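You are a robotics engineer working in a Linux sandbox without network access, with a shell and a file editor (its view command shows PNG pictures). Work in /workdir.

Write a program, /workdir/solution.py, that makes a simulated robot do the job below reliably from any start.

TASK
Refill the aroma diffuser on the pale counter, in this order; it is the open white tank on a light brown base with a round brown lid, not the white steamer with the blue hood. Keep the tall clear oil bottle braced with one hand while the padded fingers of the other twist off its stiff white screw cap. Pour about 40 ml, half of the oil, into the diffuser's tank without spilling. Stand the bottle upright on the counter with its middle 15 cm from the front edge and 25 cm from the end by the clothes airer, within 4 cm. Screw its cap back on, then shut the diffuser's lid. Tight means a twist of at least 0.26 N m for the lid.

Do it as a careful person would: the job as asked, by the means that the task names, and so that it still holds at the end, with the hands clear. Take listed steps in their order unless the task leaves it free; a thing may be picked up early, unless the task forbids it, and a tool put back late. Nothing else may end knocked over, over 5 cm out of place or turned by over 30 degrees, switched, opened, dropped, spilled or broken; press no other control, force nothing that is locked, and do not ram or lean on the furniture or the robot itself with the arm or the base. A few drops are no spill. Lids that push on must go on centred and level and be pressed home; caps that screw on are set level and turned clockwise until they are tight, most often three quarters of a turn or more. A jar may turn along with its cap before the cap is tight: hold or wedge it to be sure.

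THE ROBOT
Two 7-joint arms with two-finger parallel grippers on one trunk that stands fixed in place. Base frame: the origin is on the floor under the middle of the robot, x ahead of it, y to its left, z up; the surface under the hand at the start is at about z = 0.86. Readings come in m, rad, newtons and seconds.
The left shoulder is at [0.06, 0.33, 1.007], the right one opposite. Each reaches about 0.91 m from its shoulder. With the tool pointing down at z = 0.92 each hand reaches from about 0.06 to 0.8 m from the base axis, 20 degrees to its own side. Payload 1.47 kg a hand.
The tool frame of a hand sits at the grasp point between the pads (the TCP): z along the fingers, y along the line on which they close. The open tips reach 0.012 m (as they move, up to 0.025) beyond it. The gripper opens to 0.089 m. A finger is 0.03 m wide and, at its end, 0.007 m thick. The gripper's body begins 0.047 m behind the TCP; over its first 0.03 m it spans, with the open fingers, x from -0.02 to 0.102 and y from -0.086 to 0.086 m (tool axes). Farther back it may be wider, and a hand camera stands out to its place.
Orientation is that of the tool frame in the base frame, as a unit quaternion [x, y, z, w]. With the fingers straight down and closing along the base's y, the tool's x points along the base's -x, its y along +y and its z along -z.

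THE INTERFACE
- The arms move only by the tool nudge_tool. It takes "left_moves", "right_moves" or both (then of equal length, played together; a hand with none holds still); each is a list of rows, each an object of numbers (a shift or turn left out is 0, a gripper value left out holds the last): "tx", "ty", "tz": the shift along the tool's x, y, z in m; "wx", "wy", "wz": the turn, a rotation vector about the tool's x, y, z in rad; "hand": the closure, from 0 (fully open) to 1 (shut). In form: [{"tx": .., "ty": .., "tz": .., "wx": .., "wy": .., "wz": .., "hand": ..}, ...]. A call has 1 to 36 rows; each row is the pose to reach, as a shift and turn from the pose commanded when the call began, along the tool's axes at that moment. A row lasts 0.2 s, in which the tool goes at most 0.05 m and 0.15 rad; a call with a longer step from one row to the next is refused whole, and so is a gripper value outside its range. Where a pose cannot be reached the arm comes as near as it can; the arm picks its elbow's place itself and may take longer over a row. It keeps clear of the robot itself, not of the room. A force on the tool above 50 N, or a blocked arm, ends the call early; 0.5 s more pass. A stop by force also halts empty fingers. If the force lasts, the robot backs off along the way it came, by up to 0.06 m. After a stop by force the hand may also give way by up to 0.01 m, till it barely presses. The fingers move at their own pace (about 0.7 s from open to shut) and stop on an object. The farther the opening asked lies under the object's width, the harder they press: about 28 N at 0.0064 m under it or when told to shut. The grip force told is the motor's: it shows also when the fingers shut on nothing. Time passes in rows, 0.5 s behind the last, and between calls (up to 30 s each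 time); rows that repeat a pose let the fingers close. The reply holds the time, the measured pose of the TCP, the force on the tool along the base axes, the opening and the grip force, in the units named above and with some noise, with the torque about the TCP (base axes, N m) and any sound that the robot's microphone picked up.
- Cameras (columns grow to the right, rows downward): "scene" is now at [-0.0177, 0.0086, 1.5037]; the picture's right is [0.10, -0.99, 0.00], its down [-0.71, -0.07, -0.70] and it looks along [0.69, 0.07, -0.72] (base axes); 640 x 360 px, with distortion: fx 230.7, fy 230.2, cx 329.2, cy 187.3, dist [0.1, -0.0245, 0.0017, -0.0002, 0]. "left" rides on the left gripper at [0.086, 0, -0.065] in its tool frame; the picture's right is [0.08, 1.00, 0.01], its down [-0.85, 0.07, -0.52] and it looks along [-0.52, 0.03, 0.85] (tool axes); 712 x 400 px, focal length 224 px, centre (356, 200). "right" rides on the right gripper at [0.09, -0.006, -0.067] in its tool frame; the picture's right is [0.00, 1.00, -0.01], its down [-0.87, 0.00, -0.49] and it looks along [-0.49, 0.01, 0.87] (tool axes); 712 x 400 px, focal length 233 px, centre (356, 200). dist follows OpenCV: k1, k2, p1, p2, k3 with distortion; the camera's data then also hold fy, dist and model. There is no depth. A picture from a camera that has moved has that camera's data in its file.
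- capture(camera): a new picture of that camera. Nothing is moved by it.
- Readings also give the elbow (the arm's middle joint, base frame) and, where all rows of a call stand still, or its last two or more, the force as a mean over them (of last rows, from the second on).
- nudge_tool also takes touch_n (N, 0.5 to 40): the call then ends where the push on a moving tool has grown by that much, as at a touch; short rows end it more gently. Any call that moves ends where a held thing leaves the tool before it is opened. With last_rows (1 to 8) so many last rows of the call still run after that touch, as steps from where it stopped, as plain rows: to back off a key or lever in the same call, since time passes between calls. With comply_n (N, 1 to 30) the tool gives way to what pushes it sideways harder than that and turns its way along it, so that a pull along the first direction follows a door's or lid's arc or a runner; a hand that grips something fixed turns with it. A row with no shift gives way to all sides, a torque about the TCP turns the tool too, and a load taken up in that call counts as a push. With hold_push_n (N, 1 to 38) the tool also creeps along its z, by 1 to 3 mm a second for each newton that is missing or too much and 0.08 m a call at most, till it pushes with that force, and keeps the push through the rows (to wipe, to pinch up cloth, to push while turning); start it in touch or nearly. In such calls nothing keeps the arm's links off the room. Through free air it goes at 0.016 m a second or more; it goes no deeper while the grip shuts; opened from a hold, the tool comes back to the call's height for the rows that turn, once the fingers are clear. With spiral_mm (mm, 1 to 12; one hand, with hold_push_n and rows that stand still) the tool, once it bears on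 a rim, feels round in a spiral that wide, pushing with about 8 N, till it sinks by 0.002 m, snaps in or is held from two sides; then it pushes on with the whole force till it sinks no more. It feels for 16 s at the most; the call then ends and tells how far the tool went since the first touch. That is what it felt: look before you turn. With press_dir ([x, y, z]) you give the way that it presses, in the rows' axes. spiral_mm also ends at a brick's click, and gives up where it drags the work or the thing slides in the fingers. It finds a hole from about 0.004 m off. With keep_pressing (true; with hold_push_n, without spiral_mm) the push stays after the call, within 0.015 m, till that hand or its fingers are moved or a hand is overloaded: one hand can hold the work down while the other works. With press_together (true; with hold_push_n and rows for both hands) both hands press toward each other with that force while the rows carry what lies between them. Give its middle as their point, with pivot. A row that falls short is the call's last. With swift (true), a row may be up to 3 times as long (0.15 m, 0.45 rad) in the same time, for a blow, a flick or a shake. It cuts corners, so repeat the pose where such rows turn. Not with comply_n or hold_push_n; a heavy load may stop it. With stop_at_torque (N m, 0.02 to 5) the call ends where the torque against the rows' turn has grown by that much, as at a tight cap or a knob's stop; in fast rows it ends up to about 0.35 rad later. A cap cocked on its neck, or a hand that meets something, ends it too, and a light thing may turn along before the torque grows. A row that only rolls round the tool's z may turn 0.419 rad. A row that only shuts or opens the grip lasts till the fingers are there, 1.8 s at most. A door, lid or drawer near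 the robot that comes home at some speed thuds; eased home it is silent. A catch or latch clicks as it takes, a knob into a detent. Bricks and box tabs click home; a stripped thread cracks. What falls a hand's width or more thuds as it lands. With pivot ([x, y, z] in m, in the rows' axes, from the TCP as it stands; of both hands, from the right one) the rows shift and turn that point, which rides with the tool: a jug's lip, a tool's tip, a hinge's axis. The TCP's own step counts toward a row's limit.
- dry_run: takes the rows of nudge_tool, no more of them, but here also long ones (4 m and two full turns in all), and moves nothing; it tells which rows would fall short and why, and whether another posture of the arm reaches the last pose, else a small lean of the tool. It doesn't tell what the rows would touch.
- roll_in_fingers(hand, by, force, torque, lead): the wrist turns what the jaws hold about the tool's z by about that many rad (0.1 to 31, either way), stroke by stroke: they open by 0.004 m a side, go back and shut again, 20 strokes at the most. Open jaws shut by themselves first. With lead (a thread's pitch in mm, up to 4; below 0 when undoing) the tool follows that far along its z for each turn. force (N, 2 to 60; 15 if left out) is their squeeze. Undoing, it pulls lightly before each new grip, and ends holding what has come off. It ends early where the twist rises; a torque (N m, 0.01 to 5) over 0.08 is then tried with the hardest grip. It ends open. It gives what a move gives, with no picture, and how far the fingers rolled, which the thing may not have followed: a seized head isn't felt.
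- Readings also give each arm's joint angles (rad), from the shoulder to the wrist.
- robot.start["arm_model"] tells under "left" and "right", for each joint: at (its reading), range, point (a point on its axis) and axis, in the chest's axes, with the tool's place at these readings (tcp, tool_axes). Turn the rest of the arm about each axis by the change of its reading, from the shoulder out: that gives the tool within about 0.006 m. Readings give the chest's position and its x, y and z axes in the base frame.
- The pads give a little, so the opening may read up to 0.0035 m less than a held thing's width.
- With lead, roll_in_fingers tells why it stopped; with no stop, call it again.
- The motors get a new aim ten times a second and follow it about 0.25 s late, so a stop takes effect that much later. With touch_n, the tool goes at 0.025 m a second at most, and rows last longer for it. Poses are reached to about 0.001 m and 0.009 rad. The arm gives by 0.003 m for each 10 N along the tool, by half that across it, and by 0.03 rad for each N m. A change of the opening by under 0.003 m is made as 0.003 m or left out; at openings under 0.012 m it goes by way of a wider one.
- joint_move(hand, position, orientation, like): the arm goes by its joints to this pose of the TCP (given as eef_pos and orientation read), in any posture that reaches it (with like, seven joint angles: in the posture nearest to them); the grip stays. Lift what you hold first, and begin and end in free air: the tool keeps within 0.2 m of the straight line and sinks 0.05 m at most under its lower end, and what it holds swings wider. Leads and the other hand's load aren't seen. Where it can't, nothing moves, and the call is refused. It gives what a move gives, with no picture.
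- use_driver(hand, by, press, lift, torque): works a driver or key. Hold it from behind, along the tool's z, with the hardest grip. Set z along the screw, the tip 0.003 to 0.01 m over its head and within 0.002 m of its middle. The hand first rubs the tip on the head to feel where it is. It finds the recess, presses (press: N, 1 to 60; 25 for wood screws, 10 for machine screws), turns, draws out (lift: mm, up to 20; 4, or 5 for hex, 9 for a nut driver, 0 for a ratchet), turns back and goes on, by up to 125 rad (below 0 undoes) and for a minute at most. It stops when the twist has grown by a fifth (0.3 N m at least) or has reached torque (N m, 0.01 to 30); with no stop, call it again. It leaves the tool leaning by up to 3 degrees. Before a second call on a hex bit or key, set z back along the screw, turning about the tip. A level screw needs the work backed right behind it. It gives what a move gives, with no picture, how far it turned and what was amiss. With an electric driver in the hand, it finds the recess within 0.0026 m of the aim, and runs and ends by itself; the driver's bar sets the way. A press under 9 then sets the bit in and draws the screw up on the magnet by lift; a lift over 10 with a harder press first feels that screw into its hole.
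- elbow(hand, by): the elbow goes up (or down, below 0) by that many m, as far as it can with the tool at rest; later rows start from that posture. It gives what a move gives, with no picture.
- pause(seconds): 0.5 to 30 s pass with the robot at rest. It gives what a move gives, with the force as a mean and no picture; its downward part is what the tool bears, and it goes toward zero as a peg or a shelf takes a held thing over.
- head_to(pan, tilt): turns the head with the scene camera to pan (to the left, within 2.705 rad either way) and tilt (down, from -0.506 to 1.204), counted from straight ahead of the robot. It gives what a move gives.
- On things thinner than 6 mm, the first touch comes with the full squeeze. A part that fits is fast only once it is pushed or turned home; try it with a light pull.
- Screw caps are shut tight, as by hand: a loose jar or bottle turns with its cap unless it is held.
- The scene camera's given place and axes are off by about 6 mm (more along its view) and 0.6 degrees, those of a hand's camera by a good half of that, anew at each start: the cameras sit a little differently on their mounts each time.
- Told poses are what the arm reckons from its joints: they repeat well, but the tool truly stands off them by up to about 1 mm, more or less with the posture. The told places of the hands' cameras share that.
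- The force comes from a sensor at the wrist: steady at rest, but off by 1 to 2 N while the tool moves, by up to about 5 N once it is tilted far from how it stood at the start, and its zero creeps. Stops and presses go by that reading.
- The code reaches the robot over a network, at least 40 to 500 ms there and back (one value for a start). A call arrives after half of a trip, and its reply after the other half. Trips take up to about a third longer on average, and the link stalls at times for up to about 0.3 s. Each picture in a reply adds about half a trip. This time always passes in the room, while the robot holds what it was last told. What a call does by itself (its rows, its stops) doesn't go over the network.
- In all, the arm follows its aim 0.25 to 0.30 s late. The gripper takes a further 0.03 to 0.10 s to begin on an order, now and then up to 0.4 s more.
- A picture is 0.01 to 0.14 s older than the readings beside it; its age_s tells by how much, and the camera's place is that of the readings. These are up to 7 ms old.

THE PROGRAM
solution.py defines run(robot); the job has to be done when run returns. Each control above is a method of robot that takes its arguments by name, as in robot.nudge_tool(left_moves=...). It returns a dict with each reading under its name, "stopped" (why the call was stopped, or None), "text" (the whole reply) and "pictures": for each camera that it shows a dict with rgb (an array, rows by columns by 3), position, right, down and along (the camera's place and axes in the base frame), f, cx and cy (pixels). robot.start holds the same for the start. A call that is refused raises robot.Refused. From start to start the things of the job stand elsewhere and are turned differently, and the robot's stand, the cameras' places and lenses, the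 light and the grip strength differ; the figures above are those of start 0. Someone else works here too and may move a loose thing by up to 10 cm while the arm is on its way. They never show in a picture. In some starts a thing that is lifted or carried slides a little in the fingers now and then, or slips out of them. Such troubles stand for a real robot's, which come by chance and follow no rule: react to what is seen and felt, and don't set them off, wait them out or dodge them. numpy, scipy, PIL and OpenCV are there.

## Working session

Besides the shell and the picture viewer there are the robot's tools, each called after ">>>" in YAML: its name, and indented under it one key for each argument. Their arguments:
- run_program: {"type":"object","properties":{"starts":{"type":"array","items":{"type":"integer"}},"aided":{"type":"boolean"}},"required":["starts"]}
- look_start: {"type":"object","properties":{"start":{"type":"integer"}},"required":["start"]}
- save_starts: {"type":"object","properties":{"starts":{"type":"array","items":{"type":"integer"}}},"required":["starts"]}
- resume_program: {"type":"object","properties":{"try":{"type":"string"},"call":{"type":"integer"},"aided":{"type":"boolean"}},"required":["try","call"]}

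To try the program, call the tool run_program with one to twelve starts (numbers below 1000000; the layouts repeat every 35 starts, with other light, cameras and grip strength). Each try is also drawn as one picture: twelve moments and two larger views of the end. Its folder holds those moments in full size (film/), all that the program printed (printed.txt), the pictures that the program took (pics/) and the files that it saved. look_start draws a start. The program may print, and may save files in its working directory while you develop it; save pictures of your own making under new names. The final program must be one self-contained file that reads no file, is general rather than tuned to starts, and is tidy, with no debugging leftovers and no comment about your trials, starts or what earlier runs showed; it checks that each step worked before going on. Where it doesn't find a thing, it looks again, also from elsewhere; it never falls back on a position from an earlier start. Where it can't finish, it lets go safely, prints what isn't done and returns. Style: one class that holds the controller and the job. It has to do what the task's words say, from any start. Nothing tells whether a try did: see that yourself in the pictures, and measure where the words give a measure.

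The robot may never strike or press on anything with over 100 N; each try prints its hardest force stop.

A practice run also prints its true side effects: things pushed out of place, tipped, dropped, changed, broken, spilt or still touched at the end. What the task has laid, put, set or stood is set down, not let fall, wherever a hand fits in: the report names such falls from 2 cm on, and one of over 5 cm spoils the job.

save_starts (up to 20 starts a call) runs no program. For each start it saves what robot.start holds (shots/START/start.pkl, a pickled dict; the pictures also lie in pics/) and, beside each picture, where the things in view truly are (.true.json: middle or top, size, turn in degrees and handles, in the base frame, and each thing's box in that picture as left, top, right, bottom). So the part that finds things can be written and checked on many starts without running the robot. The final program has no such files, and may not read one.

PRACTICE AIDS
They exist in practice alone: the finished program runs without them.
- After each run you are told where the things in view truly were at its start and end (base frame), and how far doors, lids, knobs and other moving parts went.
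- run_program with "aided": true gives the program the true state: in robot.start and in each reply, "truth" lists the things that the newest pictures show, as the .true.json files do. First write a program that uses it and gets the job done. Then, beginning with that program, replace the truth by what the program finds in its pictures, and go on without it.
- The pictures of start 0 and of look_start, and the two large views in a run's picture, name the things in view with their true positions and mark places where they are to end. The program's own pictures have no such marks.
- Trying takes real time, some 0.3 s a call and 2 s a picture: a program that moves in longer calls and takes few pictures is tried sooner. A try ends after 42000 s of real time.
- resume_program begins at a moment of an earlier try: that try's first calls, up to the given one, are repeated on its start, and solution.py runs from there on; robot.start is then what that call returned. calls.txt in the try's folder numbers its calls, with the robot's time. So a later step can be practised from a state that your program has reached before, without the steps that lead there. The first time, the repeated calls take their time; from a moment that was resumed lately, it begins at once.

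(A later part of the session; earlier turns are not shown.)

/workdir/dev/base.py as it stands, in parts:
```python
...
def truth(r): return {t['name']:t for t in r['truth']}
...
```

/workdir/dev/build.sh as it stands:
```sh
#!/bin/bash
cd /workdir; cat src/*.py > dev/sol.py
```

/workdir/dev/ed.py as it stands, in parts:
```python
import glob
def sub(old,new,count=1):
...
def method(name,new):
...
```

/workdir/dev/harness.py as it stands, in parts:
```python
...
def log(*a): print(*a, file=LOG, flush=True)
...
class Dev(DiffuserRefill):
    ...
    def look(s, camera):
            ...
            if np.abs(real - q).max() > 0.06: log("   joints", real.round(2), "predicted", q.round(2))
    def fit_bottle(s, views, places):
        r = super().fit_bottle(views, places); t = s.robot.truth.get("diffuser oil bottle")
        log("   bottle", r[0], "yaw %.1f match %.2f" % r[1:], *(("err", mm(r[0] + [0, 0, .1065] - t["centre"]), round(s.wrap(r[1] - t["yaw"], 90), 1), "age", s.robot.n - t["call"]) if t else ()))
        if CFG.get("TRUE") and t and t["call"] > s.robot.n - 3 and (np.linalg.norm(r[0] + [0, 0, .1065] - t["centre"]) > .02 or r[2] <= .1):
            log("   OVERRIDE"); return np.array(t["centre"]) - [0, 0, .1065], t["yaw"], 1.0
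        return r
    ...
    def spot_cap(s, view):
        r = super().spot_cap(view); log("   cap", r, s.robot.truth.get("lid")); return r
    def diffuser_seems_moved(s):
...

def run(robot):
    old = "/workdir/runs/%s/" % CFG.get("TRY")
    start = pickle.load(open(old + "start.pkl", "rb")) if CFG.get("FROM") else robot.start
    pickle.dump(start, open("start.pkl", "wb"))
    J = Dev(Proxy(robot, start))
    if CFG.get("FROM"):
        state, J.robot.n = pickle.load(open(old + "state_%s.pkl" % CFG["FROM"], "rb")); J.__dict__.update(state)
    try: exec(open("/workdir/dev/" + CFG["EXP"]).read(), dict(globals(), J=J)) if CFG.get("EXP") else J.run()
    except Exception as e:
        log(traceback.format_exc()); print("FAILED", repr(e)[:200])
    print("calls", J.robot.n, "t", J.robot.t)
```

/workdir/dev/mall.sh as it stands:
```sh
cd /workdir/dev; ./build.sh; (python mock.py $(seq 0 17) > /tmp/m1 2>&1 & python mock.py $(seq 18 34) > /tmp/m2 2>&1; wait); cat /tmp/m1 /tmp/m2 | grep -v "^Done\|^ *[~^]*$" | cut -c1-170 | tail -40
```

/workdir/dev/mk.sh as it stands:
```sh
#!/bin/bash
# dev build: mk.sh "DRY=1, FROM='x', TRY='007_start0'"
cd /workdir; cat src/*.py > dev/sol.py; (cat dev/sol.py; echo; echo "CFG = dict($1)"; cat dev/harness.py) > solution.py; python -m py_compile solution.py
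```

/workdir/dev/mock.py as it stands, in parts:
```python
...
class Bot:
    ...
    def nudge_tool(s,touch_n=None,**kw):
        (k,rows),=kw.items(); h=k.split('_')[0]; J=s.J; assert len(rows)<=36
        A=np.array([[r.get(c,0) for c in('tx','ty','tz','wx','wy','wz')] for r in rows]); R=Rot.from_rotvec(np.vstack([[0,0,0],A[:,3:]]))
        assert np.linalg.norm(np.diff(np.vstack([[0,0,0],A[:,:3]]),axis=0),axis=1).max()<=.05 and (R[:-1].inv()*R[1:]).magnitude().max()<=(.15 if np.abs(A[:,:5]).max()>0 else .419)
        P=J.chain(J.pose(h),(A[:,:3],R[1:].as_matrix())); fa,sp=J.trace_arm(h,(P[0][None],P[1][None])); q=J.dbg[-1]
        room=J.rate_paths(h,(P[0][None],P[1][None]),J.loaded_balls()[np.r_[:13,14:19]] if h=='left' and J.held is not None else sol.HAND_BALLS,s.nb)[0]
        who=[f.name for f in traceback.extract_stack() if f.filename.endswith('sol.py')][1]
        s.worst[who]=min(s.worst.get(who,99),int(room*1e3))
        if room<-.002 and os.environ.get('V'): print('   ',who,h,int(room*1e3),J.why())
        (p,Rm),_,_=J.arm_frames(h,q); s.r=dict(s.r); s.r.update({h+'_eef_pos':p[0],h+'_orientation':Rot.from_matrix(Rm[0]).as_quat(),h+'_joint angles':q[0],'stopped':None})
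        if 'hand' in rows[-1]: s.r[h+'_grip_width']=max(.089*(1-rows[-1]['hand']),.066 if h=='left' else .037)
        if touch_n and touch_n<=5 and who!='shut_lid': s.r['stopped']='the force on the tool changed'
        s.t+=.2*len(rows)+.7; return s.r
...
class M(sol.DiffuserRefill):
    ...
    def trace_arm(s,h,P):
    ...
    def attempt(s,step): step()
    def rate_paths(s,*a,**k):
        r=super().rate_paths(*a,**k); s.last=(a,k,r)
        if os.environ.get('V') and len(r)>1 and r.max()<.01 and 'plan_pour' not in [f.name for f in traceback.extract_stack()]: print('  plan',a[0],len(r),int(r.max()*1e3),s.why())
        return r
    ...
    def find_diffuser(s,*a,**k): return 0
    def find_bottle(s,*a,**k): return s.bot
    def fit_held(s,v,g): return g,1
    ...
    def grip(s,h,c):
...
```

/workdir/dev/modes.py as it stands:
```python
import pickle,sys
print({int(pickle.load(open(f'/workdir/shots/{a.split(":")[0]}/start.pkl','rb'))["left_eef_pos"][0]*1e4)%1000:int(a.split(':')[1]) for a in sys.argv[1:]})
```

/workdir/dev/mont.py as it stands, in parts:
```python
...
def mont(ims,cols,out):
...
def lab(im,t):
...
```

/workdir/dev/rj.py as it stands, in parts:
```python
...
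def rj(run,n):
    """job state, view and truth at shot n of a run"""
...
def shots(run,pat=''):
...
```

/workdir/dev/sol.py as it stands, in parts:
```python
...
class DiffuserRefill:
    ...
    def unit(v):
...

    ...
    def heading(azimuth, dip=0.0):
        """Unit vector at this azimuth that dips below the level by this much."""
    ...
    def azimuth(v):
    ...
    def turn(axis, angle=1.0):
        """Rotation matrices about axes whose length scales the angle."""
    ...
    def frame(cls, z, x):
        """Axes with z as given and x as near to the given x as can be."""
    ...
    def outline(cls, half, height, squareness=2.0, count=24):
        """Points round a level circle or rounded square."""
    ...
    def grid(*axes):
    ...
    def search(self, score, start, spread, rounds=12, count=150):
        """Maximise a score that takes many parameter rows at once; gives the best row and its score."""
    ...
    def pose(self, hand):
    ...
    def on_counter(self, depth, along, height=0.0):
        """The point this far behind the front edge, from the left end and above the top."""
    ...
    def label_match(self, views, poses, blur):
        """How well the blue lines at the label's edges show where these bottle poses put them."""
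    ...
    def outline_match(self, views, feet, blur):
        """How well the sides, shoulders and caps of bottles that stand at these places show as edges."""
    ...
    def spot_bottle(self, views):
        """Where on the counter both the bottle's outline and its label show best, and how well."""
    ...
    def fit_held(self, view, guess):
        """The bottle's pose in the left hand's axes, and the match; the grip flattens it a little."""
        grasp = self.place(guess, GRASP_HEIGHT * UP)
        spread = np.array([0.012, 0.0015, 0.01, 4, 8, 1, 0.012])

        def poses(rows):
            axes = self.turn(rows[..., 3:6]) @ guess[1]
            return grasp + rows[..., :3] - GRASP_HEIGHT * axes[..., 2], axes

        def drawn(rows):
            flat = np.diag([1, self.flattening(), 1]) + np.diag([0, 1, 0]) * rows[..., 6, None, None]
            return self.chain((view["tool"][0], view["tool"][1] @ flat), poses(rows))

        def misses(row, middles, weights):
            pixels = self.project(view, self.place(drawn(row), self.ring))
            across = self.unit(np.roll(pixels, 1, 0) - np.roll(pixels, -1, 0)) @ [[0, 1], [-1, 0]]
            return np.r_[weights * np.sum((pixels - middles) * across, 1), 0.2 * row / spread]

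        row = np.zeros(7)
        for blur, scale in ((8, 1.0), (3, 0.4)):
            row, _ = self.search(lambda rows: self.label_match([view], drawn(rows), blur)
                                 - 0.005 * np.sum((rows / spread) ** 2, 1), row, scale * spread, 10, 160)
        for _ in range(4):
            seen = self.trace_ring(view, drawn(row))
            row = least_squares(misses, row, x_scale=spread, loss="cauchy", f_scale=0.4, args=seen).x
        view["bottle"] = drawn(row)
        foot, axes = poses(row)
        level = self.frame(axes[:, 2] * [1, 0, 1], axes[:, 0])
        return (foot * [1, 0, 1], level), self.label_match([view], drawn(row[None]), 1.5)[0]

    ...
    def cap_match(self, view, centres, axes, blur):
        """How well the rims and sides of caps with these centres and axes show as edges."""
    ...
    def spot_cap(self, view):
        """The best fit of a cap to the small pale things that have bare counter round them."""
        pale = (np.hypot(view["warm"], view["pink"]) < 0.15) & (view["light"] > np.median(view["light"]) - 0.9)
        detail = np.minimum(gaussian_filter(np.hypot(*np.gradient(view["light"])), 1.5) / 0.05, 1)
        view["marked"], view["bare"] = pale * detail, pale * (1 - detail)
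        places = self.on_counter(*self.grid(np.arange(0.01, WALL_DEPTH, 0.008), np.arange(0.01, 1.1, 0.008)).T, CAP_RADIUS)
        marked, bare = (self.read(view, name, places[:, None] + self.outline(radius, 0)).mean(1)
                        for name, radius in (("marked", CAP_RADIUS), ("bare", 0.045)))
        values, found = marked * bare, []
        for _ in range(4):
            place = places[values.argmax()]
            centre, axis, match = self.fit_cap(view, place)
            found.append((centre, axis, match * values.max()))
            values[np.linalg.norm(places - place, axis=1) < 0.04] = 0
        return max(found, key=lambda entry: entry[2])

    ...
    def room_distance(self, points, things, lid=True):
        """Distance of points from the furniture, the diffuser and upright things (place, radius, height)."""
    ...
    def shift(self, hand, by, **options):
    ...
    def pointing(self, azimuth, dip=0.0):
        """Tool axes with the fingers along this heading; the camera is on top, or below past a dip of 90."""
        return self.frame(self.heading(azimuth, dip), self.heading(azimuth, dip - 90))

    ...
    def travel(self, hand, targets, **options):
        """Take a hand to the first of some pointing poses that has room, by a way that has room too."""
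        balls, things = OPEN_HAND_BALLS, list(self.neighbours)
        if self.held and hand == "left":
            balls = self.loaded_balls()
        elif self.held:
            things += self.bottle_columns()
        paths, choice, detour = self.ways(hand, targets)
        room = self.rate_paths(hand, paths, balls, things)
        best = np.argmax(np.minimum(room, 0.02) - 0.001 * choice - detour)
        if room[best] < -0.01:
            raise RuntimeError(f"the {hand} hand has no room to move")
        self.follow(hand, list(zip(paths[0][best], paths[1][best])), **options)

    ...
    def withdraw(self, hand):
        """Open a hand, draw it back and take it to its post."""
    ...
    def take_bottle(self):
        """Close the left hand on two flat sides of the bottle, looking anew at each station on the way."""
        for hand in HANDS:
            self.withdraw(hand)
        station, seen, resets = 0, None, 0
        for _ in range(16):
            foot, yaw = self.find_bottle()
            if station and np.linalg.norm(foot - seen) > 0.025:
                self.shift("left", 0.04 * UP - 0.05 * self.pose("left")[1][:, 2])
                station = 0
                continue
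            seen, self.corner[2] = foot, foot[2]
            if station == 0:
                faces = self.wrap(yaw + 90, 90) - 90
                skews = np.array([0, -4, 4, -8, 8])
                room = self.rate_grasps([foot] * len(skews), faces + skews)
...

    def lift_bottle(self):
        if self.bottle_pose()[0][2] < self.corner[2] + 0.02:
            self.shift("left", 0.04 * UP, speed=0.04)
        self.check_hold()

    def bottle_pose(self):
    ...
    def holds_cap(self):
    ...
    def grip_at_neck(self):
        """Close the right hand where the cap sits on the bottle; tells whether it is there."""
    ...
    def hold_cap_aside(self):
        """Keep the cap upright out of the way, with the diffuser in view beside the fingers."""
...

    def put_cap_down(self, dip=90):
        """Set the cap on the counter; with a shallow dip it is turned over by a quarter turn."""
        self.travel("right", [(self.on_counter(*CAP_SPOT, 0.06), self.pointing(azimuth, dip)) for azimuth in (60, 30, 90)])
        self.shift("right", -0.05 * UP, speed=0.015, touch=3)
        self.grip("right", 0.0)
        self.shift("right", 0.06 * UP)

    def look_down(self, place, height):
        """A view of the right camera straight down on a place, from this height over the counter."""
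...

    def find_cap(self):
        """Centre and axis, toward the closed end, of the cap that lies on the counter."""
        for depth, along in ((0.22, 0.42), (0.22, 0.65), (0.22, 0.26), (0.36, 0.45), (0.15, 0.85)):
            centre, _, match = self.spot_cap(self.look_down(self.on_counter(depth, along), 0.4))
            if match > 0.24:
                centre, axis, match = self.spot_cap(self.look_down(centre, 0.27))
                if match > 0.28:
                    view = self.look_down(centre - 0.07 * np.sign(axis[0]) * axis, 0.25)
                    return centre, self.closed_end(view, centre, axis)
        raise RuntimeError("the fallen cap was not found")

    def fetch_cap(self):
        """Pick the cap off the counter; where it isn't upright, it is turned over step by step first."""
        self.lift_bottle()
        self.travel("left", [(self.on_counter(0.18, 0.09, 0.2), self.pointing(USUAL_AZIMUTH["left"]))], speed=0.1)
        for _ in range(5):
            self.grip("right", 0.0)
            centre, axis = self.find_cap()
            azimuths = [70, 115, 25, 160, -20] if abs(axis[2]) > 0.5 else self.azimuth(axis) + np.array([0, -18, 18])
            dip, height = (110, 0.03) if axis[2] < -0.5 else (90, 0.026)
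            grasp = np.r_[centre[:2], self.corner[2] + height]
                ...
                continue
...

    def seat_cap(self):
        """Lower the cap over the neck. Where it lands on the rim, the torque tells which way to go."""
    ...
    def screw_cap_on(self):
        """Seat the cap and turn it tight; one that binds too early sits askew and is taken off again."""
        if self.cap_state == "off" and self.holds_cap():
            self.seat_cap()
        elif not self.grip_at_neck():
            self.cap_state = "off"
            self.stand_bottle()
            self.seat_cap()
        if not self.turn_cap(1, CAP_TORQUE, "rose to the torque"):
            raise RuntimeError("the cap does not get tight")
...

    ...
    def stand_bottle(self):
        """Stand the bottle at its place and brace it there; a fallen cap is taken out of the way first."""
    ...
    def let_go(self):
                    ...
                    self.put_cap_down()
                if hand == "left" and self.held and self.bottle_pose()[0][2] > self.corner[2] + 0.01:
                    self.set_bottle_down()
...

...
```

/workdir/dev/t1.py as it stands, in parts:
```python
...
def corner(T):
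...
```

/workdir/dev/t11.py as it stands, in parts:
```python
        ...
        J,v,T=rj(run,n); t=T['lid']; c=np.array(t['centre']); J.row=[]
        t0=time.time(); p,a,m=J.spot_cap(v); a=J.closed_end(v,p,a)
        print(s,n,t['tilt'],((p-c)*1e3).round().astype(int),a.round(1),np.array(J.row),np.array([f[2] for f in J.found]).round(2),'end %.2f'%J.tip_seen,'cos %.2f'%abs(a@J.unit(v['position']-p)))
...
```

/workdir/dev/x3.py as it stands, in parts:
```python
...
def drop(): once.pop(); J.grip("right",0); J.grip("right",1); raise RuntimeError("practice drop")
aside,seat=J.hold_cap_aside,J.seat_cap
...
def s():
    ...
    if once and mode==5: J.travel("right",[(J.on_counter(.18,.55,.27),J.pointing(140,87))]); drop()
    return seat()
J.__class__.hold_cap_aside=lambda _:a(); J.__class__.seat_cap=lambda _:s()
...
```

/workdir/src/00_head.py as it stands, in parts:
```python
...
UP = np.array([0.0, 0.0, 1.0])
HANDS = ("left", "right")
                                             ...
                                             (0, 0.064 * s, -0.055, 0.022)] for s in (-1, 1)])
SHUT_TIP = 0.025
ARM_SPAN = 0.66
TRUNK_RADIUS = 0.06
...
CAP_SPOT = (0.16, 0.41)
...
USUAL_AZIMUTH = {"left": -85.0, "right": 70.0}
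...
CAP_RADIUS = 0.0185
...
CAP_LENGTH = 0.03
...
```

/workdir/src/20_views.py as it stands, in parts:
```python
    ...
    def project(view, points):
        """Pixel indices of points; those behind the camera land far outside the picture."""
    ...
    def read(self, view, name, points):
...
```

View /tmp/o.png

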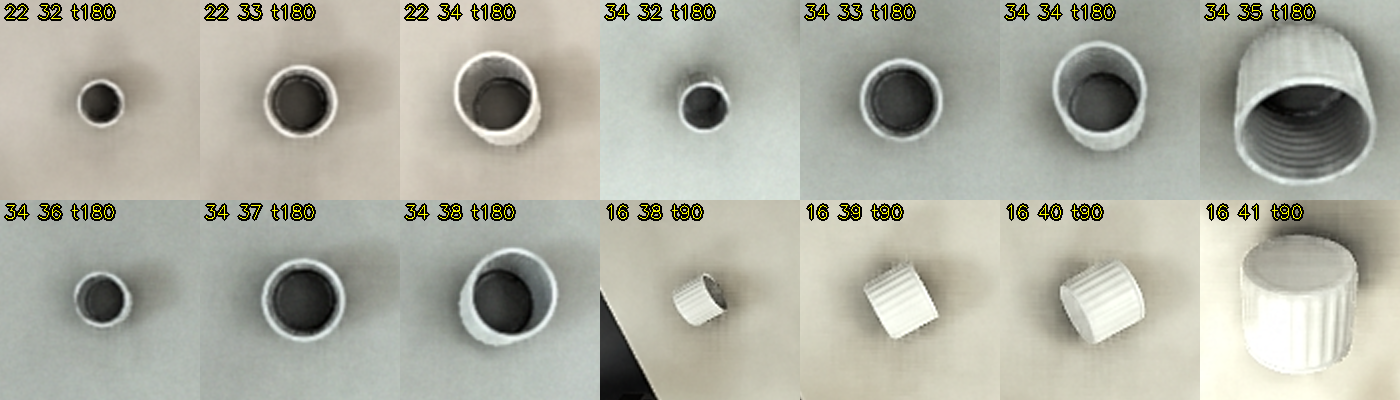

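```bash
cd /workdir/dev; python - <<'E'
from ed import *
method("fit_bottle",'''
    def fit_bottle(self, views, place, outline_weight=0.0):
        """Foot, yaw and match of the bottle that stands near a place."""
        def score(blur):
            return lambda rows: (self.label_match(views, (rows[:, :3], self.turn(UP, rows[:, 3])), blur)
                                 + outline_weight * self.outline_match(views, rows[:, :3], 1.5)
                                 - 30 * (rows[:, 2] - self.corner[2]) ** 2)

        steps = np.arange(-0.015, 0.016, 0.005)
        rows = self.grid(place[0] + steps, place[1] + steps, place[2:], np.arange(0, 90, 15))
        row, _ = self.search(score(2), rows[score(3)(rows).argmax()], [0.004, 0.004, 0.006, 12], 6, 96)
        row, match = self.search(score(1), row, [0.003, 0.003, 0.003, 5], 10, 96)
        return row[:3], row[3], match
''')
method("find_bottle",'''
    def find_bottle(self, last=None):
        """Foot and yaw of the standing bottle; the left camera alone tells them best once it is near."""
        for attempt in range(3):
            close = self.look("left")
            found = None if last is None else self.bottle_near(close, last)
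            if found:
                return found
            views = [close, self.look("scene"), self.look("right")]
            place, match = self.spot_bottle(views)
            found = self.bottle_near(close, place)
            if found or match > 0.38:
                return found or self.fit_bottle(views, place, 0.3)[:2]
            if attempt == 0:
                for hand in HANDS:
                    self.withdraw(hand)
            elif attempt == 1:
                self.travel("left", [(self.on_counter(0.2, 0.25, 0.3), self.pointing(-80, 25))])
        raise RuntimeError("the bottle was not found standing")

    def bottle_near(self, view, place):
        """Foot and yaw of the bottle if a view shows it from close by at about this place."""
        if np.linalg.norm(view["position"] - place) > 0.36:
            return None
        foot, yaw, match = self.fit_bottle([view], place)
        return (foot, yaw) if match > 0.25 else None
''')
sub("            foot, yaw = self.find_bottle()\n            if station","            foot, yaw = self.find_bottle(seen)\n            if station")
method("fit_cap",'''
    def fit_cap(self, views, place):
        """Centre, axis and match of a cap that stands or lies on the counter near a place."""
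        found, steps = [], np.arange(-0.016, 0.017, 0.004)
        for dip, height, azimuths in ((-90, CAP_LENGTH / 2, [0]), (0, CAP_RADIUS, np.arange(0, 180, 20))):
            def score(blur):
                return lambda rows: (np.mean([self.cap_match(view, rows[:, :3], self.heading(rows[:, 3], dip), blur)
                                              for view in views], 0) - 2000 * (rows[:, 2] - self.corner[2] - height) ** 2)

            rows = self.grid(place[0] + steps, place[1] + steps, [self.corner[2] + height], azimuths)
            row, match = self.search(score(0.7), rows[score(2)(rows).argmax()], [0.002, 0.002, 0.002, 8], 8, 64)
            found.append((np.array([*row[:2], rows[0, 2]]), self.heading(row[3], dip), match))
        return max(found, key=lambda entry: entry[2])
''')
sub("self.fit_cap(view, place)","self.fit_cap([view], place)")
method("closed_end",'''
    def closed_end(self, views, centre, axis):
        """The cap's axis, turned toward its closed end; the open one looks dark inside."""
        view = max(views, key=lambda entry: abs(axis @ (entry["position"] - centre)))
        axis = axis * np.sign(axis @ (view["position"] - centre))
        end = self.place((centre, self.frame(axis, self.heading(45, 45))), self.outline(0.007, CAP_LENGTH / 2))
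        inside, around = (np.median(self.read(view, "light", points)) for points in (end, centre + self.outline(0.04, 0)))
        return -axis if inside < around - 0.5 else axis
''')
method("rate_paths",'''
    def room_along(self, hand, paths, balls, things, lid=True):
        """The room (path, step), in m, that paths leave to the arm and to balls on the tool."""
        forearm, spare = self.trace_arm(hand, paths)
        centres = np.concatenate([paths[0][:, :, None] + balls[:, :3] @ paths[1].swapaxes(2, 3), forearm], 2)
        radii = np.r_[balls[:, 3], FOREARM_RADII]
        return np.minimum((self.room_distance(centres, things, lid) - radii).min(2), spare)

    def rate_paths(self, hand, paths, balls, things, lid=True, first=0):
        """The least room along each path, from a step on."""
        return self.room_along(hand, paths, balls, things, lid)[:, first:].min(1)
''')
sub("SHUT_TIP = 0.025\n","FOREARM_RADII = (0.048, 0.048, 0.052, 0.06, 0.075, 0.048, 0.048)\nSHUT_TIP = 0.025\n")
sub('''        room = self.rate_paths(hand, paths, balls, things)
        best = np.argmax(np.minimum(room, 0.02)''','''        room = self.room_along(hand, paths, balls, things)
        cramped_start = max(-room[:, 0].max(), 0)
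        room = np.min(room + cramped_start * np.linspace(1, 0, room.shape[1]), 1)
        best = np.argmax(np.minimum(room, 0.02)''')
method("put_cap_down",'''
    def put_cap_down(self, azimuths=(60, 30, 90), dip=90):
        """Set the cap on the counter with the hand pointing this way."""
        self.travel("right", [(self.on_counter(*CAP_SPOT, 0.06), axes) for axes in self.pointing(azimuths, dip)])
        self.shift("right", -0.05 * UP, speed=0.015, touch=3)
        self.grip("right", 0.0)
        self.shift("right", 0.06 * UP)
''')
sub("return self.frame(self.heading(azimuth, dip), self.heading(azimuth, dip - 90))","return self.frame(self.heading(azimuth, dip), self.heading(azimuth, np.subtract(dip, 90)))")
method("find_cap",'''
    def find_cap(self):
        """Centre and axis, toward the closed end, of the cap that lies on the counter."""
        for depth, along in ((0.22, 0.45), (0.2, 0.68), (0.2, 0.28), (0.36, 0.52), (0.1, 0.55), (0.15, 0.88)):
            centre, _, match = self.spot_cap(self.look_down(self.on_counter(depth, along), 0.4))
            if match > 0.22:
                views = [self.look_down(centre - 0.1 * self.heading(azimuth), 0.28) for azimuth in (0, 90)]
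                centre, axis, match = self.fit_cap(views, centre)
                if match > 0.4:
                    return centre, self.closed_end(views, centre, axis)
        raise RuntimeError("the fallen cap was not found")
''')
method("fetch_cap",'''
    def pick_cap_up(self):
        """Take the cap off the counter, if possible so that raising the fingers rights it; gives its axis in the hand."""
        self.grip("right", 0.0)
        centre, axis = self.find_cap()
        if abs(axis[2]) > 0.5:
            aims = self.grid([90] if axis[2] > 0 else [115, 105], [70, 115, 25, 160, -20])
        else:
            aims = np.vstack([self.grid([110, 90], [0, -15, 15]), self.grid([90], [180, 165, 195])]) + [0, self.azimuth(axis)]
        above = np.r_[centre[:2], self.corner[2] + 0.068]
        self.travel("right", [(above, self.pointing(azimuth, dip)) for dip, azimuth in aims])
        if self.fit_cap([self.look("right")], centre)[2] > 0.25:
            if not self.shift("right", -0.04 * UP, touch=5):
                self.grip("right", 1.0)
            self.shift("right", 0.04 * UP, speed=0.06)
        return axis @ self.pose("right")[1]

    def fetch_cap(self):
        """Pick the fallen cap up; until it is upright, it is turned and set down again."""
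        self.lift_bottle()
        self.travel("left", [(self.on_counter(0.18, 0.09, 0.2), self.pointing(USUAL_AZIMUTH["left"]))], speed=0.1)
        for _ in range(6):
            toward_camera, _, toward_tips = self.pick_cap_up()
            if not self.holds_cap():
                continue
            if toward_tips < -0.9:
                return self.hold_cap_aside()
            if toward_camera < -0.5:
                self.put_cap_down((170, 10), 90)
            else:
                self.put_cap_down(dip=25)
        raise RuntimeError("the fallen cap could not be picked up")
''')
sub('''        if self.cap_state == "off" and self.holds_cap():
            self.seat_cap()
        elif not self.grip_at_neck():
            self.cap_state = "off"
            self.stand_bottle()
            self.seat_cap()
''','''        if self.bottle_stands() and not self.holds_cap():
            self.cap_state = "loose" if self.grip_at_neck() else "off"
        if not (self.bottle_stands() and self.holds_cap()):
            self.stand_bottle()
        if self.cap_state == "off":
            self.seat_cap()
''')
sub('''    def lift_bottle(self):
        if self.bottle_pose()[0][2] < self.corner[2] + 0.02:''','''    def bottle_stands(self):
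        return self.bottle_pose()[0][2] < self.corner[2] + 0.012

    def lift_bottle(self):
        if self.bottle_stands():''')
sub('self.held and self.bottle_pose()[0][2] > self.corner[2] + 0.01:','self.held and not self.bottle_stands():')
sub('''        for _ in range(4):
            try:
                return step()''','''        for _ in range(5):
            try:
                return step()''')
s=open('harness.py').read()
s=s.replace('''    def fit_bottle(s, views, places):
        r = super().fit_bottle(views, places);''','''    def spot_bottle(s, views):
        r = super().spot_bottle(views); log("   spot", r[0], "%.2f" % r[1]); return r
    def fit_bottle(s, *a):
        r = super().fit_bottle(*a);''')
s=s.replace('''log("   cap", r, s.robot.truth.get("lid")); return r''','''t = s.robot.truth.get("lid") or {}; log("   cap", *r, [t.get(k) for k in ("centre", "yaw", "tilt")]); return r
    def fit_cap(s, views, place):
        r = super().fit_cap(views, place)
        if traceback.extract_stack()[-2].name != "spot_cap": log("   fitcap", *r)
        return r
    def closed_end(s, *a):
        r = super().closed_end(*a); log("   end", r); return r''')
s=s.replace('''def run(robot):
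    old''','''def run(robot):
    old''').replace('''or a[0]''','')
open('harness.py','w').write(s)
s=open('mock.py').read()
s=s.replace('''    def rate_paths(s,*a,**k):
        r=super().rate_paths(*a,**k); s.last=(a,k,r)''','''    def room_along(s,*a,**k):
        r=super().room_along(*a,**k); s.last=(a[:4],k,r.min(1)); return r
    def rate_paths(s,*a,**k):
        r=super().rate_paths(*a,**k); s.last=(a,k,r)''')
open('mock.py','w').write(s)
E
./build.sh; cat t11.py | head -30; cat > /tmp/a.py <<'E'
import sys; sys.path.insert(0,'/workdir/dev')
from rj import *
for run in('012_start22','012_start34','012_start16'):
  for n in shots(run,'look_down')+shots(run,'fetch_cap'):
    J,v,T=rj(run,n); t=T['lid']; c=np.array(t['centre']); r=J.fit_cap([v],c); a=r[1] if t.get('tilt')==90 else UP
    a=a*np.sign(a@(v['position']-c)); end=J.place((r[0],J.frame(a,J.heading(45,45))),J.outline(.007,.015))
    print(run,n,t.get('tilt'),r[1],'%.2f'%r[2],'off %.3f'%(a@(v['position']-c)),'dark %.2f'%(np.median(J.read(v,'light',end))-np.median(J.read(v,'light',r[0]+J.outline(.04,0)))),'empty %.2f'%J.fit_cap([v],c+[.05,0,0])[2])
E
python /tmp/a.py
```

```text
from rj import *; import time
for s in (41,45,54,55,61,63):
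    run='010_start%d'%s
    for n in (19,20,26,27,32,33):
        if n not in shots(run): continue
        J,v,T=rj(run,n); t=T['lid']; c=np.array(t['centre']); J.row=[]
        t0=time.time(); p,a,m=J.spot_cap(v); a=J.closed_end(v,p,a)
        print(s,n,t['tilt'],((p-c)*1e3).round().astype(int),a.round(1),np.array(J.row),np.array([f[2] for f in J.found]).round(2),'end %.2f'%J.tip_seen,'cos %.2f'%abs(a@J.unit(v['position']-p)))
print(time.time()-t0)
012_start22 32 180 [ 0. -0.  1.] 0.71 off 0.382 dark -1.25 empty 0.31
012_start22 33 180 [ 0.024  1.    -0.   ] 0.35 off 0.253 dark -1.11 empty 0.19
012_start22 34 180 [0. 0. 1.] 0.84 off 0.232 dark -0.99 empty 0.25
012_start34 32 180 [0. 0. 1.] 0.64 off 0.385 dark -1.35 empty 0.23
012_start34 33 180 [ 0.444  0.896 -0.   ] 0.35 off 0.256 dark -1.01 empty 0.20
012_start34 34 180 [0. 0. 1.] 0.81 off 0.235 dark -0.77 empty 0.21
012_start34 36 180 [0. 0. 1.] 0.73 off 0.385 dark -1.00 empty 0.25
012_start34 37 180 [ 0.19   0.982 -0.   ] 0.36 off 0.256 dark -1.17 empty 0.22
012_start34 38 180 [0. 0. 1.] 0.82 off 0.235 dark -1.10 empty 0.17
012_start34 35 180 [ 0. -0.  1.] 0.63 off 0.118 dark -0.77 empty 0.14
012_start16 38 90 [ 0.999  0.05  -0.   ] 0.63 off 0.130 dark -0.54 empty 0.30
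012_start16 39 90 [ 1.     0.027 -0.   ] 0.47 off 0.000 dark 0.15 empty 0.32
012_start16 40 90 [ 1.     0.017 -0.   ] 0.58 off 0.069 dark -0.00 empty 0.10
012_start16 41 90 [ 1.     0.027 -0.   ] 0.47 off 0.089 dark -0.24 empty 0.17
```

```bash
cd /workdir/dev; cat > /tmp/a.py <<'E'
import sys; sys.path.insert(0,'/workdir/dev')
from rj import *
ims=[]
for d in sorted(glob.glob('/workdir/runs/010*')+glob.glob('/workdir/runs/012_start16')):
  run=d.split('/')[-1]
  for n in shots(run,'right'):
    J,v,T=rj(run,n); t=T.get('lid')
    if not t or t.get('tilt')!=90 or J.corner is None or t['centre'][2]>J.corner[2]+.03: continue
    c=np.array(t['centre']); r=J.fit_cap([v],c); a=r[1]
    if a[2]>.5 or r[2]<.4: continue
    a=a*np.sign(a@(v['position']-c)); end=J.place((r[0],J.frame(a,J.heading(45,45))),J.outline(.007,.015)); cs=a@J.unit(v['position']-c)
    if cs<.2: continue
    u=J.project(v,c); z=np.linalg.norm(v['position']-c)*10; M=np.float32([[z,0,70-u[0]*z],[0,z,70-u[1]*z]])
    ims.append(lab(cv2.warpAffine(v['rgb'][:,:,::-1].copy(),M,(140,140),flags=cv2.INTER_CUBIC),'%.2f c%.1f'%(np.median(J.read(v,'light',end))-np.median(J.read(v,'light',r[0]+J.outline(.04,0))),cs)))
mont(ims,9,'/tmp/o.png')
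E
python /tmp/a.py
```

```text
(no output)
```

View /tmp/o.png

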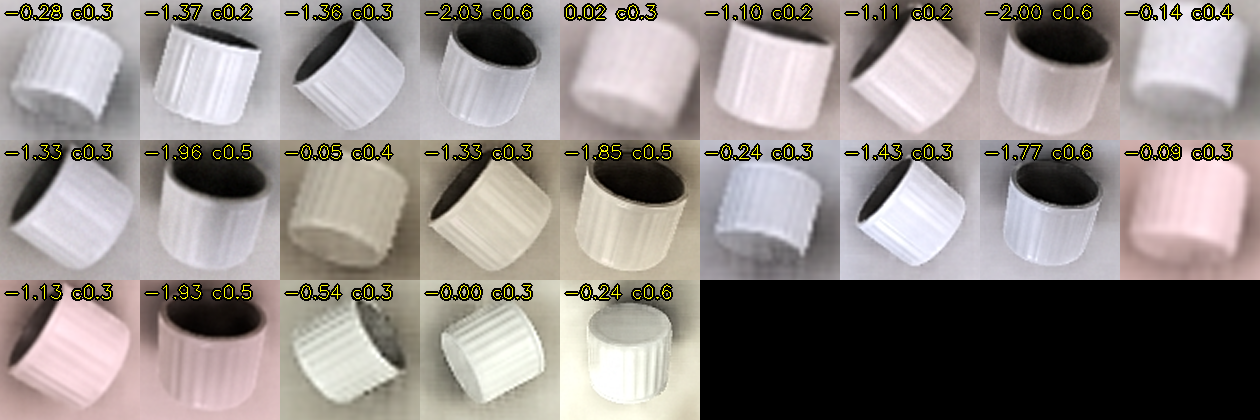

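```bash
cd /workdir/dev; python - <<'E'
from ed import *
sub("inside < around - 0.5","inside < around - 0.42")
s=open('x3.py').read()
s=s.replace("    return seat()","    if once and mode==6: J.put_cap_down(dip=25); drop()\n    return seat()")
open('x3.py','w').write(s)
E
bash mall.sh | awk '{print substr($0,1,110)}' | grep -v "\]$" | head -40 | grep -i "room\|reach\|Error\|not" ; cat /tmp/m1 /tmp/m2 | grep -c Done; ./mk.sh "DRY=1,EXP='x3.py',MODES=$(python modes.py 34:5 12:0 13:1 16:2 22:3 10:6)"
```

```text
32
```

>>> run_program:
  starts: [34,12,13,16,22,10]
  aided: true

```text
start 34: the program ran to its end; ended at 650 s after 336 calls; force stops 0; side effects: scent oil/cap is still touched; picture: runs/013_start34/film.png
truly, at the start (base frame, m): diffuser oil bottle middle [0.483, -0.016, 0.972], turned -63.0 degrees; aroma diffuser middle [0.783, 0.047, 0.923], turned 112.0 degrees; grooming counter middle [0.514, -1.023, 0.848], turned 88.0 degrees; aroma diffuser hood middle [0.705, 0.016, 1.036], turned to 95.0 degrees (shut 0.0, open 95.0); lid middle [0.483, -0.016, 1.068], turned 21.0 degrees; face steamer hood middle [0.603, -0.246, 1.036], turned to -0.0 degrees (shut 0.0, open 95.0); face steamer switch middle [0.534, -0.251, 0.891], slid to 0.0 (shut 0.0, open 0.014); nail polish bottle middle [0.319, -0.367, 0.901], turned -81.0 degrees; face steamer middle [0.603, -0.246, 0.923], turned -92.0 degrees
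truly, at the end (base frame, m): diffuser oil bottle middle [0.398, 0.129, 0.972], turned -89.0 degrees; aroma diffuser middle [0.783, 0.047, 0.923], turned 112.0 degrees; grooming counter middle [0.514, -1.023, 0.848], turned 88.0 degrees; aroma diffuser hood middle [0.705, 0.016, 1.036], turned to 95.0 degrees (shut 0.0, open 95.0); face steamer hood middle [0.603, -0.246, 1.036], turned to -0.0 degrees (shut 0.0, open 95.0); comb middle [0.533, 0.194, 0.867], turned 111.0 degrees; face steamer switch middle [0.534, -0.251, 0.891], slid to 0.0 (shut 0.0, open 0.014); nail polish bottle middle [0.319, -0.367, 0.901], turned -81.0 degrees; white hand cream pump bottle pump middle [0.743, 0.237, 1.033], slid to -0.0 (shut 0.0, open 0.014); face steamer middle [0.603, -0.246, 0.923], turned -92.0 degrees; nail tip holder middle [0.436, -0.447, 0.874], turned -109.0 degrees; nail tip holder middle [0.354, -0.467, 0.874], turned -84.0 degrees; hand cream pump bottle middle [0.747, 0.233, 0.936], turned -138.0 degrees; nail lamp timer button middle [0.531, -0.573, 0.955], slid to -0.0 (shut 0.0, open 0.003); nail lamp middle [0.572, -0.525, 0.909], turned -92.0 degrees; travel lavender oil bottle middle [0.717, 0.278, 1.444], turned -122.0 degrees
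truly, parts that move: aroma diffuser hood turns from 0 (shut) to 95 (open) degrees: 95 at the start, 95 to 95 on the way, 95 at the end; face steamer hood turns from 0 (shut) to 95 (open) degrees: -0 at the start, -0 to -0 on the way, -0 at the end; face steamer switch slides from 0 (shut) to 14 (open) mm: 0 at the start, 0 to 0 on the way, 0 at the end; nail lamp timer button slides from 0 (shut) to 3 (open) mm: -0 at the start, -0 to -0 on the way, -0 at the end; white hand cream pump bottle pump slides from 0 (shut) to 14 (open) mm: -0 at the start, -0 to -0 on the way, -0 at the end; wax warmer dial turns from 0 (shut) to 120 (open) degrees: 0 at the start, 0 to 0 on the way, 0 at the end; nail care unit top drawer slides from 0 (shut) to 418 (open) mm: 0 at the start, 0 to 0 on the way, 0 at the end
Not done: screw the cap on, shut the lid, check the bottle's place. Reason: stopped in row 4 (right hand): the held thing left the tool; the commanded pose is now the measured one
calls 336 t 650.4

start 12: the program ran to its end; ended at 502 s after 183 calls; force stops 0; side effects: none; picture: runs/013_start12/film.png
truly, at the start (base frame, m): diffuser oil bottle middle [0.492, 0.078, 0.97], turned 138.0 degrees; aroma diffuser middle [0.642, 0.178, 0.921], turned -73.0 degrees; grooming counter middle [0.674, -0.958, 0.846], turned 97.0 degrees; aroma diffuser hood middle [0.718, 0.201, 1.036], turned to 90.1 degrees (shut 0.0, open 95.0); lid middle [0.492, 0.078, 1.065], turned 138.0 degrees; comb middle [0.423, 0.269, 0.866], turned -163.0 degrees; aroma diffuser switch middle [0.578, 0.15, 0.889], slid to 0.0 (shut 0.0, open 0.014); white hand cream pump bottle pump middle [0.69, 0.325, 1.031], slid to -0.0 (shut 0.0, open 0.014); face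 steamer hood middle [0.639, -0.176, 1.034], turned to -0.0 degrees (shut 0.0, open 95.0)
truly, at the end (base frame, m): diffuser oil bottle middle [0.375, 0.161, 0.97], turned 99.0 degrees; aroma diffuser middle [0.642, 0.178, 0.921], turned -73.0 degrees; grooming counter middle [0.674, -0.958, 0.846], turned 97.0 degrees; aroma diffuser hood middle [0.642, 0.178, 1.002], turned to -0.0 degrees (shut 0.0, open 95.0); lid middle [0.375, 0.161, 1.065], turned -168.0 degrees; face steamer hood middle [0.639, -0.176, 1.034], turned to -0.0 degrees (shut 0.0, open 95.0); comb middle [0.423, 0.269, 0.866], turned -163.0 degrees; nail polish bottle middle [0.394, -0.319, 0.899], turned -157.0 degrees; face steamer switch middle [0.572, -0.192, 0.889], slid to 0.0 (shut 0.0, open 0.014); aroma diffuser switch middle [0.578, 0.15, 0.889], slid to 0.0 (shut 0.0, open 0.014); white hand cream pump bottle pump middle [0.69, 0.325, 1.031], slid to -0.0 (shut 0.0, open 0.014); nail tip holder middle [0.516, -0.369, 0.872], turned -89.0 degrees; face steamer middle [0.64, -0.176, 0.921], turned -83.0 degrees; hand cream pump bottle middle [0.695, 0.32, 0.934], turned -134.0 degrees; nail tip holder middle [0.429, -0.433, 0.872], turned -75.0 degrees; nail lamp middle [0.653, -0.456, 0.907], turned -83.0 degrees
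truly, parts that move: aroma diffuser hood turns from 0 (shut) to 95 (open) degrees: 90.1 at the start, -0 to 90.1 on the way, -0 at the end; aroma diffuser switch slides from 0 (shut) to 14 (open) mm: 0 at the start, 0 to 0 on the way, 0 at the end; white hand cream pump bottle pump slides from 0 (shut) to 14 (open) mm: -0 at the start, -0 to -0 on the way, -0 at the end; face steamer hood turns from 0 (shut) to 95 (open) degrees: -0 at the start, -0 to -0 on the way, -0 at the end; face steamer switch slides from 0 (shut) to 14 (open) mm: 0 at the start, 0 to 0 on the way, 0 at the end; nail lamp timer button slides from 0 (shut) to 3 (open) mm: -0 at the start, -0 to -0 on the way, -0 at the end
Done; about 40 ml of oil are left in the bottle.
calls 183 t 498.9

start 13: the program ran to its end; ended at 408 s after 179 calls; force stops 0; side effects: none; picture: runs/013_start13/film.png
truly, at the start (base frame, m): diffuser oil bottle middle [0.428, -0.159, 0.959], turned 54.0 degrees; aroma diffuser middle [0.612, -0.034, 0.91], turned -88.0 degrees; grooming counter middle [0.4, -1.105, 0.835], turned 84.0 degrees; aroma diffuser hood middle [0.692, -0.031, 1.024], turned to 91.4 degrees (shut 0.0, open 95.0); lid middle [0.428, -0.159, 1.054], turned 54.0 degrees; face steamer hood middle [0.537, -0.335, 1.023], turned to -0.0 degrees (shut 0.0, open 95.0); comb middle [0.412, 0.186, 0.854], turned -156.0 degrees; face steamer switch middle [0.468, -0.336, 0.878], slid to 0.0 (shut 0.0, open 0.014); aroma diffuser switch middle [0.544, -0.044, 0.878], slid to 0.0 (shut 0.0, open 0.014); face steamer middle [0.538, -0.335, 0.91], turned -96.0 degrees; day cream pump bottle middle [0.682, 0.039, 1.455], turned -111.0 degrees; nail polish bottle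 middle [0.258, -0.433, 0.888], turned -67.0 degrees
truly, at the end (base frame, m): diffuser oil bottle middle [0.356, 0.049, 0.959], turned 98.0 degrees; aroma diffuser middle [0.612, -0.034, 0.91], turned -88.0 degrees; grooming counter middle [0.4, -1.105, 0.835], turned 84.0 degrees; aroma diffuser hood middle [0.612, -0.034, 0.991], turned to -0.0 degrees (shut 0.0, open 95.0); lid middle [0.356, 0.049, 1.054], turned -23.0 degrees; face steamer hood middle [0.537, -0.335, 1.023], turned to -0.0 degrees (shut 0.0, open 95.0); comb middle [0.412, 0.186, 0.854], turned -156.0 degrees; nail polish bottle middle [0.258, -0.433, 0.888], turned -67.0 degrees; face steamer switch middle [0.468, -0.336, 0.878], slid to 0.0 (shut 0.0, open 0.014); white hand cream pump bottle pump middle [0.709, 0.141, 1.02], slid to -0.0 (shut 0.0, open 0.014); aroma diffuser switch middle [0.544, -0.044, 0.878], slid to 0.0 (shut 0.0, open 0.014); nail tip holder middle [0.334, -0.489, 0.861], turned -94.0 degrees; face steamer middle [0.538, -0.335, 0.91], turned -96.0 degrees; nail tip holder middle [0.276, -0.54, 0.861], turned -88.0 degrees; hand cream pump bottle middle [0.713, 0.136, 0.923], turned -141.0 degrees; nail lamp middle [0.49, -0.612, 0.896], turned -96.0 degrees
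truly, parts that move: aroma diffuser hood turns from 0 (shut) to 95 (open) degrees: 91.4 at the start, -0 to 91.4 on the way, -0 at the end; face steamer hood turns from 0 (shut) to 95 (open) degrees: -0 at the start, -0 to -0 on the way, -0 at the end; face steamer switch slides from 0 (shut) to 14 (open) mm: 0 at the start, 0 to 0 on the way, 0 at the end; aroma diffuser switch slides from 0 (shut) to 14 (open) mm: 0 at the start, 0 to 0 on the way, 0 at the end; nail lamp timer button slides from 0 (shut) to 3 (open) mm: -0 at the start, -0 to -0 on the way, -0 at the end; white hand cream pump bottle pump slides from 0 (shut) to 14 (open) mm: -0 at the start, -0 to -0 on the way, -0 at the end
Done; about 40 ml of oil are left in the bottle.
calls 179 t 407.1

start 16: the program ran to its end; ended at 406 s after 187 calls; force stops 0; side effects: none; picture: runs/013_start16/film.png
truly, at the start (base frame, m): diffuser oil bottle middle [0.464, -0.046, 0.964], turned 158.0 degrees; aroma diffuser middle [0.661, 0.019, 0.915], turned -79.0 degrees; grooming counter middle [0.498, -1.082, 0.84], turned 89.0 degrees; aroma diffuser hood middle [0.741, 0.035, 1.029], turned to 92.9 degrees (shut 0.0, open 95.0); lid middle [0.464, -0.046, 1.059], turned 158.0 degrees; face steamer hood middle [0.568, -0.303, 1.028], turned to -0.0 degrees (shut 0.0, open 95.0); comb middle [0.44, 0.21, 0.86], turned 130.0 degrees
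truly, at the end (base frame, m): diffuser oil bottle middle [0.352, 0.064, 0.964], turned -171.0 degrees; aroma diffuser middle [0.661, 0.019, 0.915], turned -79.0 degrees; grooming counter middle [0.498, -1.082, 0.84], turned 89.0 degrees; aroma diffuser hood middle [0.66, 0.019, 0.997], turned to -0.0 degrees (shut 0.0, open 95.0); lid middle [0.352, 0.064, 1.059], turned -56.0 degrees; face steamer hood middle [0.568, -0.303, 1.028], turned to -0.0 degrees (shut 0.0, open 95.0); comb middle [0.44, 0.21, 0.86], turned 130.0 degrees; nail polish bottle middle [0.294, -0.412, 0.894], turned -87.0 degrees; face steamer switch middle [0.499, -0.31, 0.884], slid to 0.0 (shut 0.0, open 0.014); white hand cream pump bottle pump middle [0.683, 0.186, 1.025], slid to -0.0 (shut 0.0, open 0.014); face steamer middle [0.569, -0.303, 0.915], turned -91.0 degrees; nail tip holder middle [0.401, -0.509, 0.867], turned -110.0 degrees; aroma diffuser switch middle [0.595, -0.002, 0.884], slid to 0.0 (shut 0.0, open 0.014); hand cream pump bottle middle [0.689, 0.185, 0.929], turned -94.0 degrees; nail tip holder middle [0.326, -0.53, 0.867], turned -83.0 degrees; nail lamp middle [0.545, -0.583, 0.902], turned -91.0 degrees
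truly, parts that move: aroma diffuser hood turns from 0 (shut) to 95 (open) degrees: 92.9 at the start, -0 to 92.9 on the way, -0 at the end; face steamer hood turns from 0 (shut) to 95 (open) degrees: -0 at the start, -0 to -0 on the way, -0 at the end; face steamer switch slides from 0 (shut) to 14 (open) mm: 0 at the start, 0 to 0 on the way, 0 at the end; nail lamp timer button slides from 0 (shut) to 3 (open) mm: -0 at the start, -0 to -0 on the way, -0 at the end; white hand cream pump bottle pump slides from 0 (shut) to 14 (open) mm: -0 at the start, -0 to -0 on the way, -0 at the end; aroma diffuser switch slides from 0 (shut) to 14 (open) mm: 0 at the start, 0 to 0 on the way, 0 at the end; paper cupboard left door turns from 0 (shut) to 100 (open) degrees: 0 at the start, 0 to 0 on the way, 0 at the end
Done; about 40 ml of oil are left in the bottle.
calls 187 t 404.6

start 22: the program ran to its end; ended at 324 s after 149 calls; force stops 0; side effects: none; picture: runs/013_start22/film.png
truly, at the start (base frame, m): diffuser oil bottle middle [0.436, 0.026, 0.974], turned 0.0 degrees; aroma diffuser middle [0.624, -0.01, 0.925], turned -63.0 degrees; grooming counter middle [0.497, -1.017, 0.85], turned 90.0 degrees; aroma diffuser hood middle [0.698, 0.028, 1.038], turned to 95.0 degrees (shut 0.0, open 95.0); lid middle [0.436, 0.026, 1.069], turned 55.0 degrees; face steamer hood middle [0.554, -0.237, 1.038], turned to -0.0 degrees (shut 0.0, open 95.0); white hand cream pump bottle pump middle [0.659, 0.24, 1.035], slid to -0.0 (shut 0.0, open 0.014); comb middle [0.452, 0.264, 0.869], turned -159.0 degrees; face steamer switch middle [0.486, -0.245, 0.893], slid to 0.0 (shut 0.0, open 0.014); nail polish bottle middle [0.293,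 -0.35, 0.903], turned -142.0 degrees; aroma diffuser switch middle [0.566, -0.048, 0.893], slid to 0.0 (shut 0.0, open 0.014)
truly, at the end (base frame, m): diffuser oil bottle middle [0.333, 0.132, 0.974], turned 8.0 degrees; aroma diffuser middle [0.624, -0.01, 0.925], turned -63.0 degrees; grooming counter middle [0.497, -1.017, 0.85], turned 90.0 degrees; aroma diffuser hood middle [0.623, -0.01, 1.006], turned to -0.0 degrees (shut 0.0, open 95.0); lid middle [0.333, 0.132, 1.069], turned -41.0 degrees; face steamer hood middle [0.554, -0.237, 1.038], turned to -0.0 degrees (shut 0.0, open 95.0); comb middle [0.452, 0.264, 0.869], turned -159.0 degrees; nail polish bottle middle [0.293, -0.35, 0.903], turned -142.0 degrees; face steamer switch middle [0.486, -0.245, 0.893], slid to 0.0 (shut 0.0, open 0.014); white hand cream pump bottle pump middle [0.659, 0.24, 1.035], slid to -0.0 (shut 0.0, open 0.014); face steamer middle [0.555, -0.237, 0.925], turned -90.0 degrees; hand cream pump bottle middle [0.665, 0.242, 0.938], turned -70.0 degrees; nail tip holder middle [0.315, -0.468, 0.876], turned -82.0 degrees; nail tip holder middle [0.376, -0.523, 0.876], turned -101.0 degrees; nail lamp timer button middle [0.496, -0.567, 0.957], slid to -0.0 (shut 0.0, open 0.003); aroma diffuser switch middle [0.566, -0.048, 0.893], slid to 0.0 (shut 0.0, open 0.014)
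truly, parts that move: aroma diffuser hood turns from 0 (shut) to 95 (open) degrees: 95 at the start, -0 to 95 on the way, -0 at the end; face steamer hood turns from 0 (shut) to 95 (open) degrees: -0 at the start, -0 to -0 on the way, -0 at the end; white hand cream pump bottle pump slides from 0 (shut) to 14 (open) mm: -0 at the start, -0 to -0 on the way, -0 at the end; face steamer switch slides from 0 (shut) to 14 (open) mm: 0 at the start, 0 to 0 on the way, 0 at the end; aroma diffuser switch slides from 0 (shut) to 14 (open) mm: 0 at the start, 0 to 0 on the way, 0 at the end; nail lamp timer button slides from 0 (shut) to 3 (open) mm: -0 at the start, -0 to -0 on the way, -0 at the end
Done; about 40 ml of oil are left in the bottle.
calls 149 t 322.6

start 10: the program ran to its end; ended at 234 s after 114 calls; force stops 0; side effects: none; picture: runs/013_start10/film.png
truly, at the start (base frame, m): diffuser oil bottle middle [0.508, -0.048, 0.964], turned 126.0 degrees; aroma diffuser middle [0.642, 0.082, 0.915], turned -177.0 degrees; grooming counter middle [0.666, -1.013, 0.84], turned 95.0 degrees; aroma diffuser hood middle [0.646, -0.002, 1.027], turned to 95.0 degrees (shut 0.0, open 95.0); lid middle [0.508, -0.048, 1.059], turned -173.0 degrees; comb middle [0.445, 0.285, 0.859], turned 156.0 degrees
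truly, at the end (base frame, m): diffuser oil bottle middle [0.407, 0.113, 0.964], turned 99.0 degrees; aroma diffuser middle [0.642, 0.082, 0.915], turned -177.0 degrees; grooming counter middle [0.666, -1.013, 0.84], turned 95.0 degrees; aroma diffuser hood middle [0.646, -0.002, 1.027], turned to 95.0 degrees (shut 0.0, open 95.0); face steamer hood middle [0.658, -0.23, 1.028], turned to -0.0 degrees (shut 0.0, open 95.0); comb middle [0.445, 0.285, 0.859], turned 156.0 degrees; face steamer switch middle [0.59, -0.244, 0.883], slid to 0.0 (shut 0.0, open 0.014); nail polish bottle middle [0.392, -0.385, 0.893], turned -62.0 degrees; white hand cream pump bottle pump middle [0.74, 0.265, 1.024], slid to -0.0 (shut 0.0, open 0.014); face steamer middle [0.658, -0.23, 0.915], turned -85.0 degrees; lid middle [0.432, -0.042, 0.872], turned 105.0 degrees; nail tip holder middle [0.528, -0.448, 0.866], turned -107.0 degrees; nail tip holder middle [0.439, -0.48, 0.866], turned -77.0 degrees; hand cream pump bottle middle [0.746, 0.266, 0.928], turned -74.0 degrees; nail lamp middle [0.662, -0.511, 0.901], turned -85.0 degrees; aroma diffuser cord middle [0.763, 0.018, 0.906]
truly, parts that move: aroma diffuser hood turns from 0 (shut) to 95 (open) degrees: 95 at the start, 95 to 95 on the way, 95 at the end; face steamer hood turns from 0 (shut) to 95 (open) degrees: -0 at the start, -0 to -0 on the way, -0 at the end; face steamer switch slides from 0 (shut) to 14 (open) mm: 0 at the start, 0 to 0 on the way, 0 at the end; nail lamp timer button slides from 0 (shut) to 3 (open) mm: -0 at the start, -0 to -0 on the way, -0 at the end; white hand cream pump bottle pump slides from 0 (shut) to 14 (open) mm: -0 at the start, -0 to -0 on the way, -0 at the end; aroma diffuser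 switch slides from 0 (shut) to 14 (open) mm: 0 at the start, 0 to 0 on the way, 0 at the end
Not done: screw the cap on, shut the lid, check the bottle's place. Reason: the right hand has no room to move
calls 114 t 234.4
```

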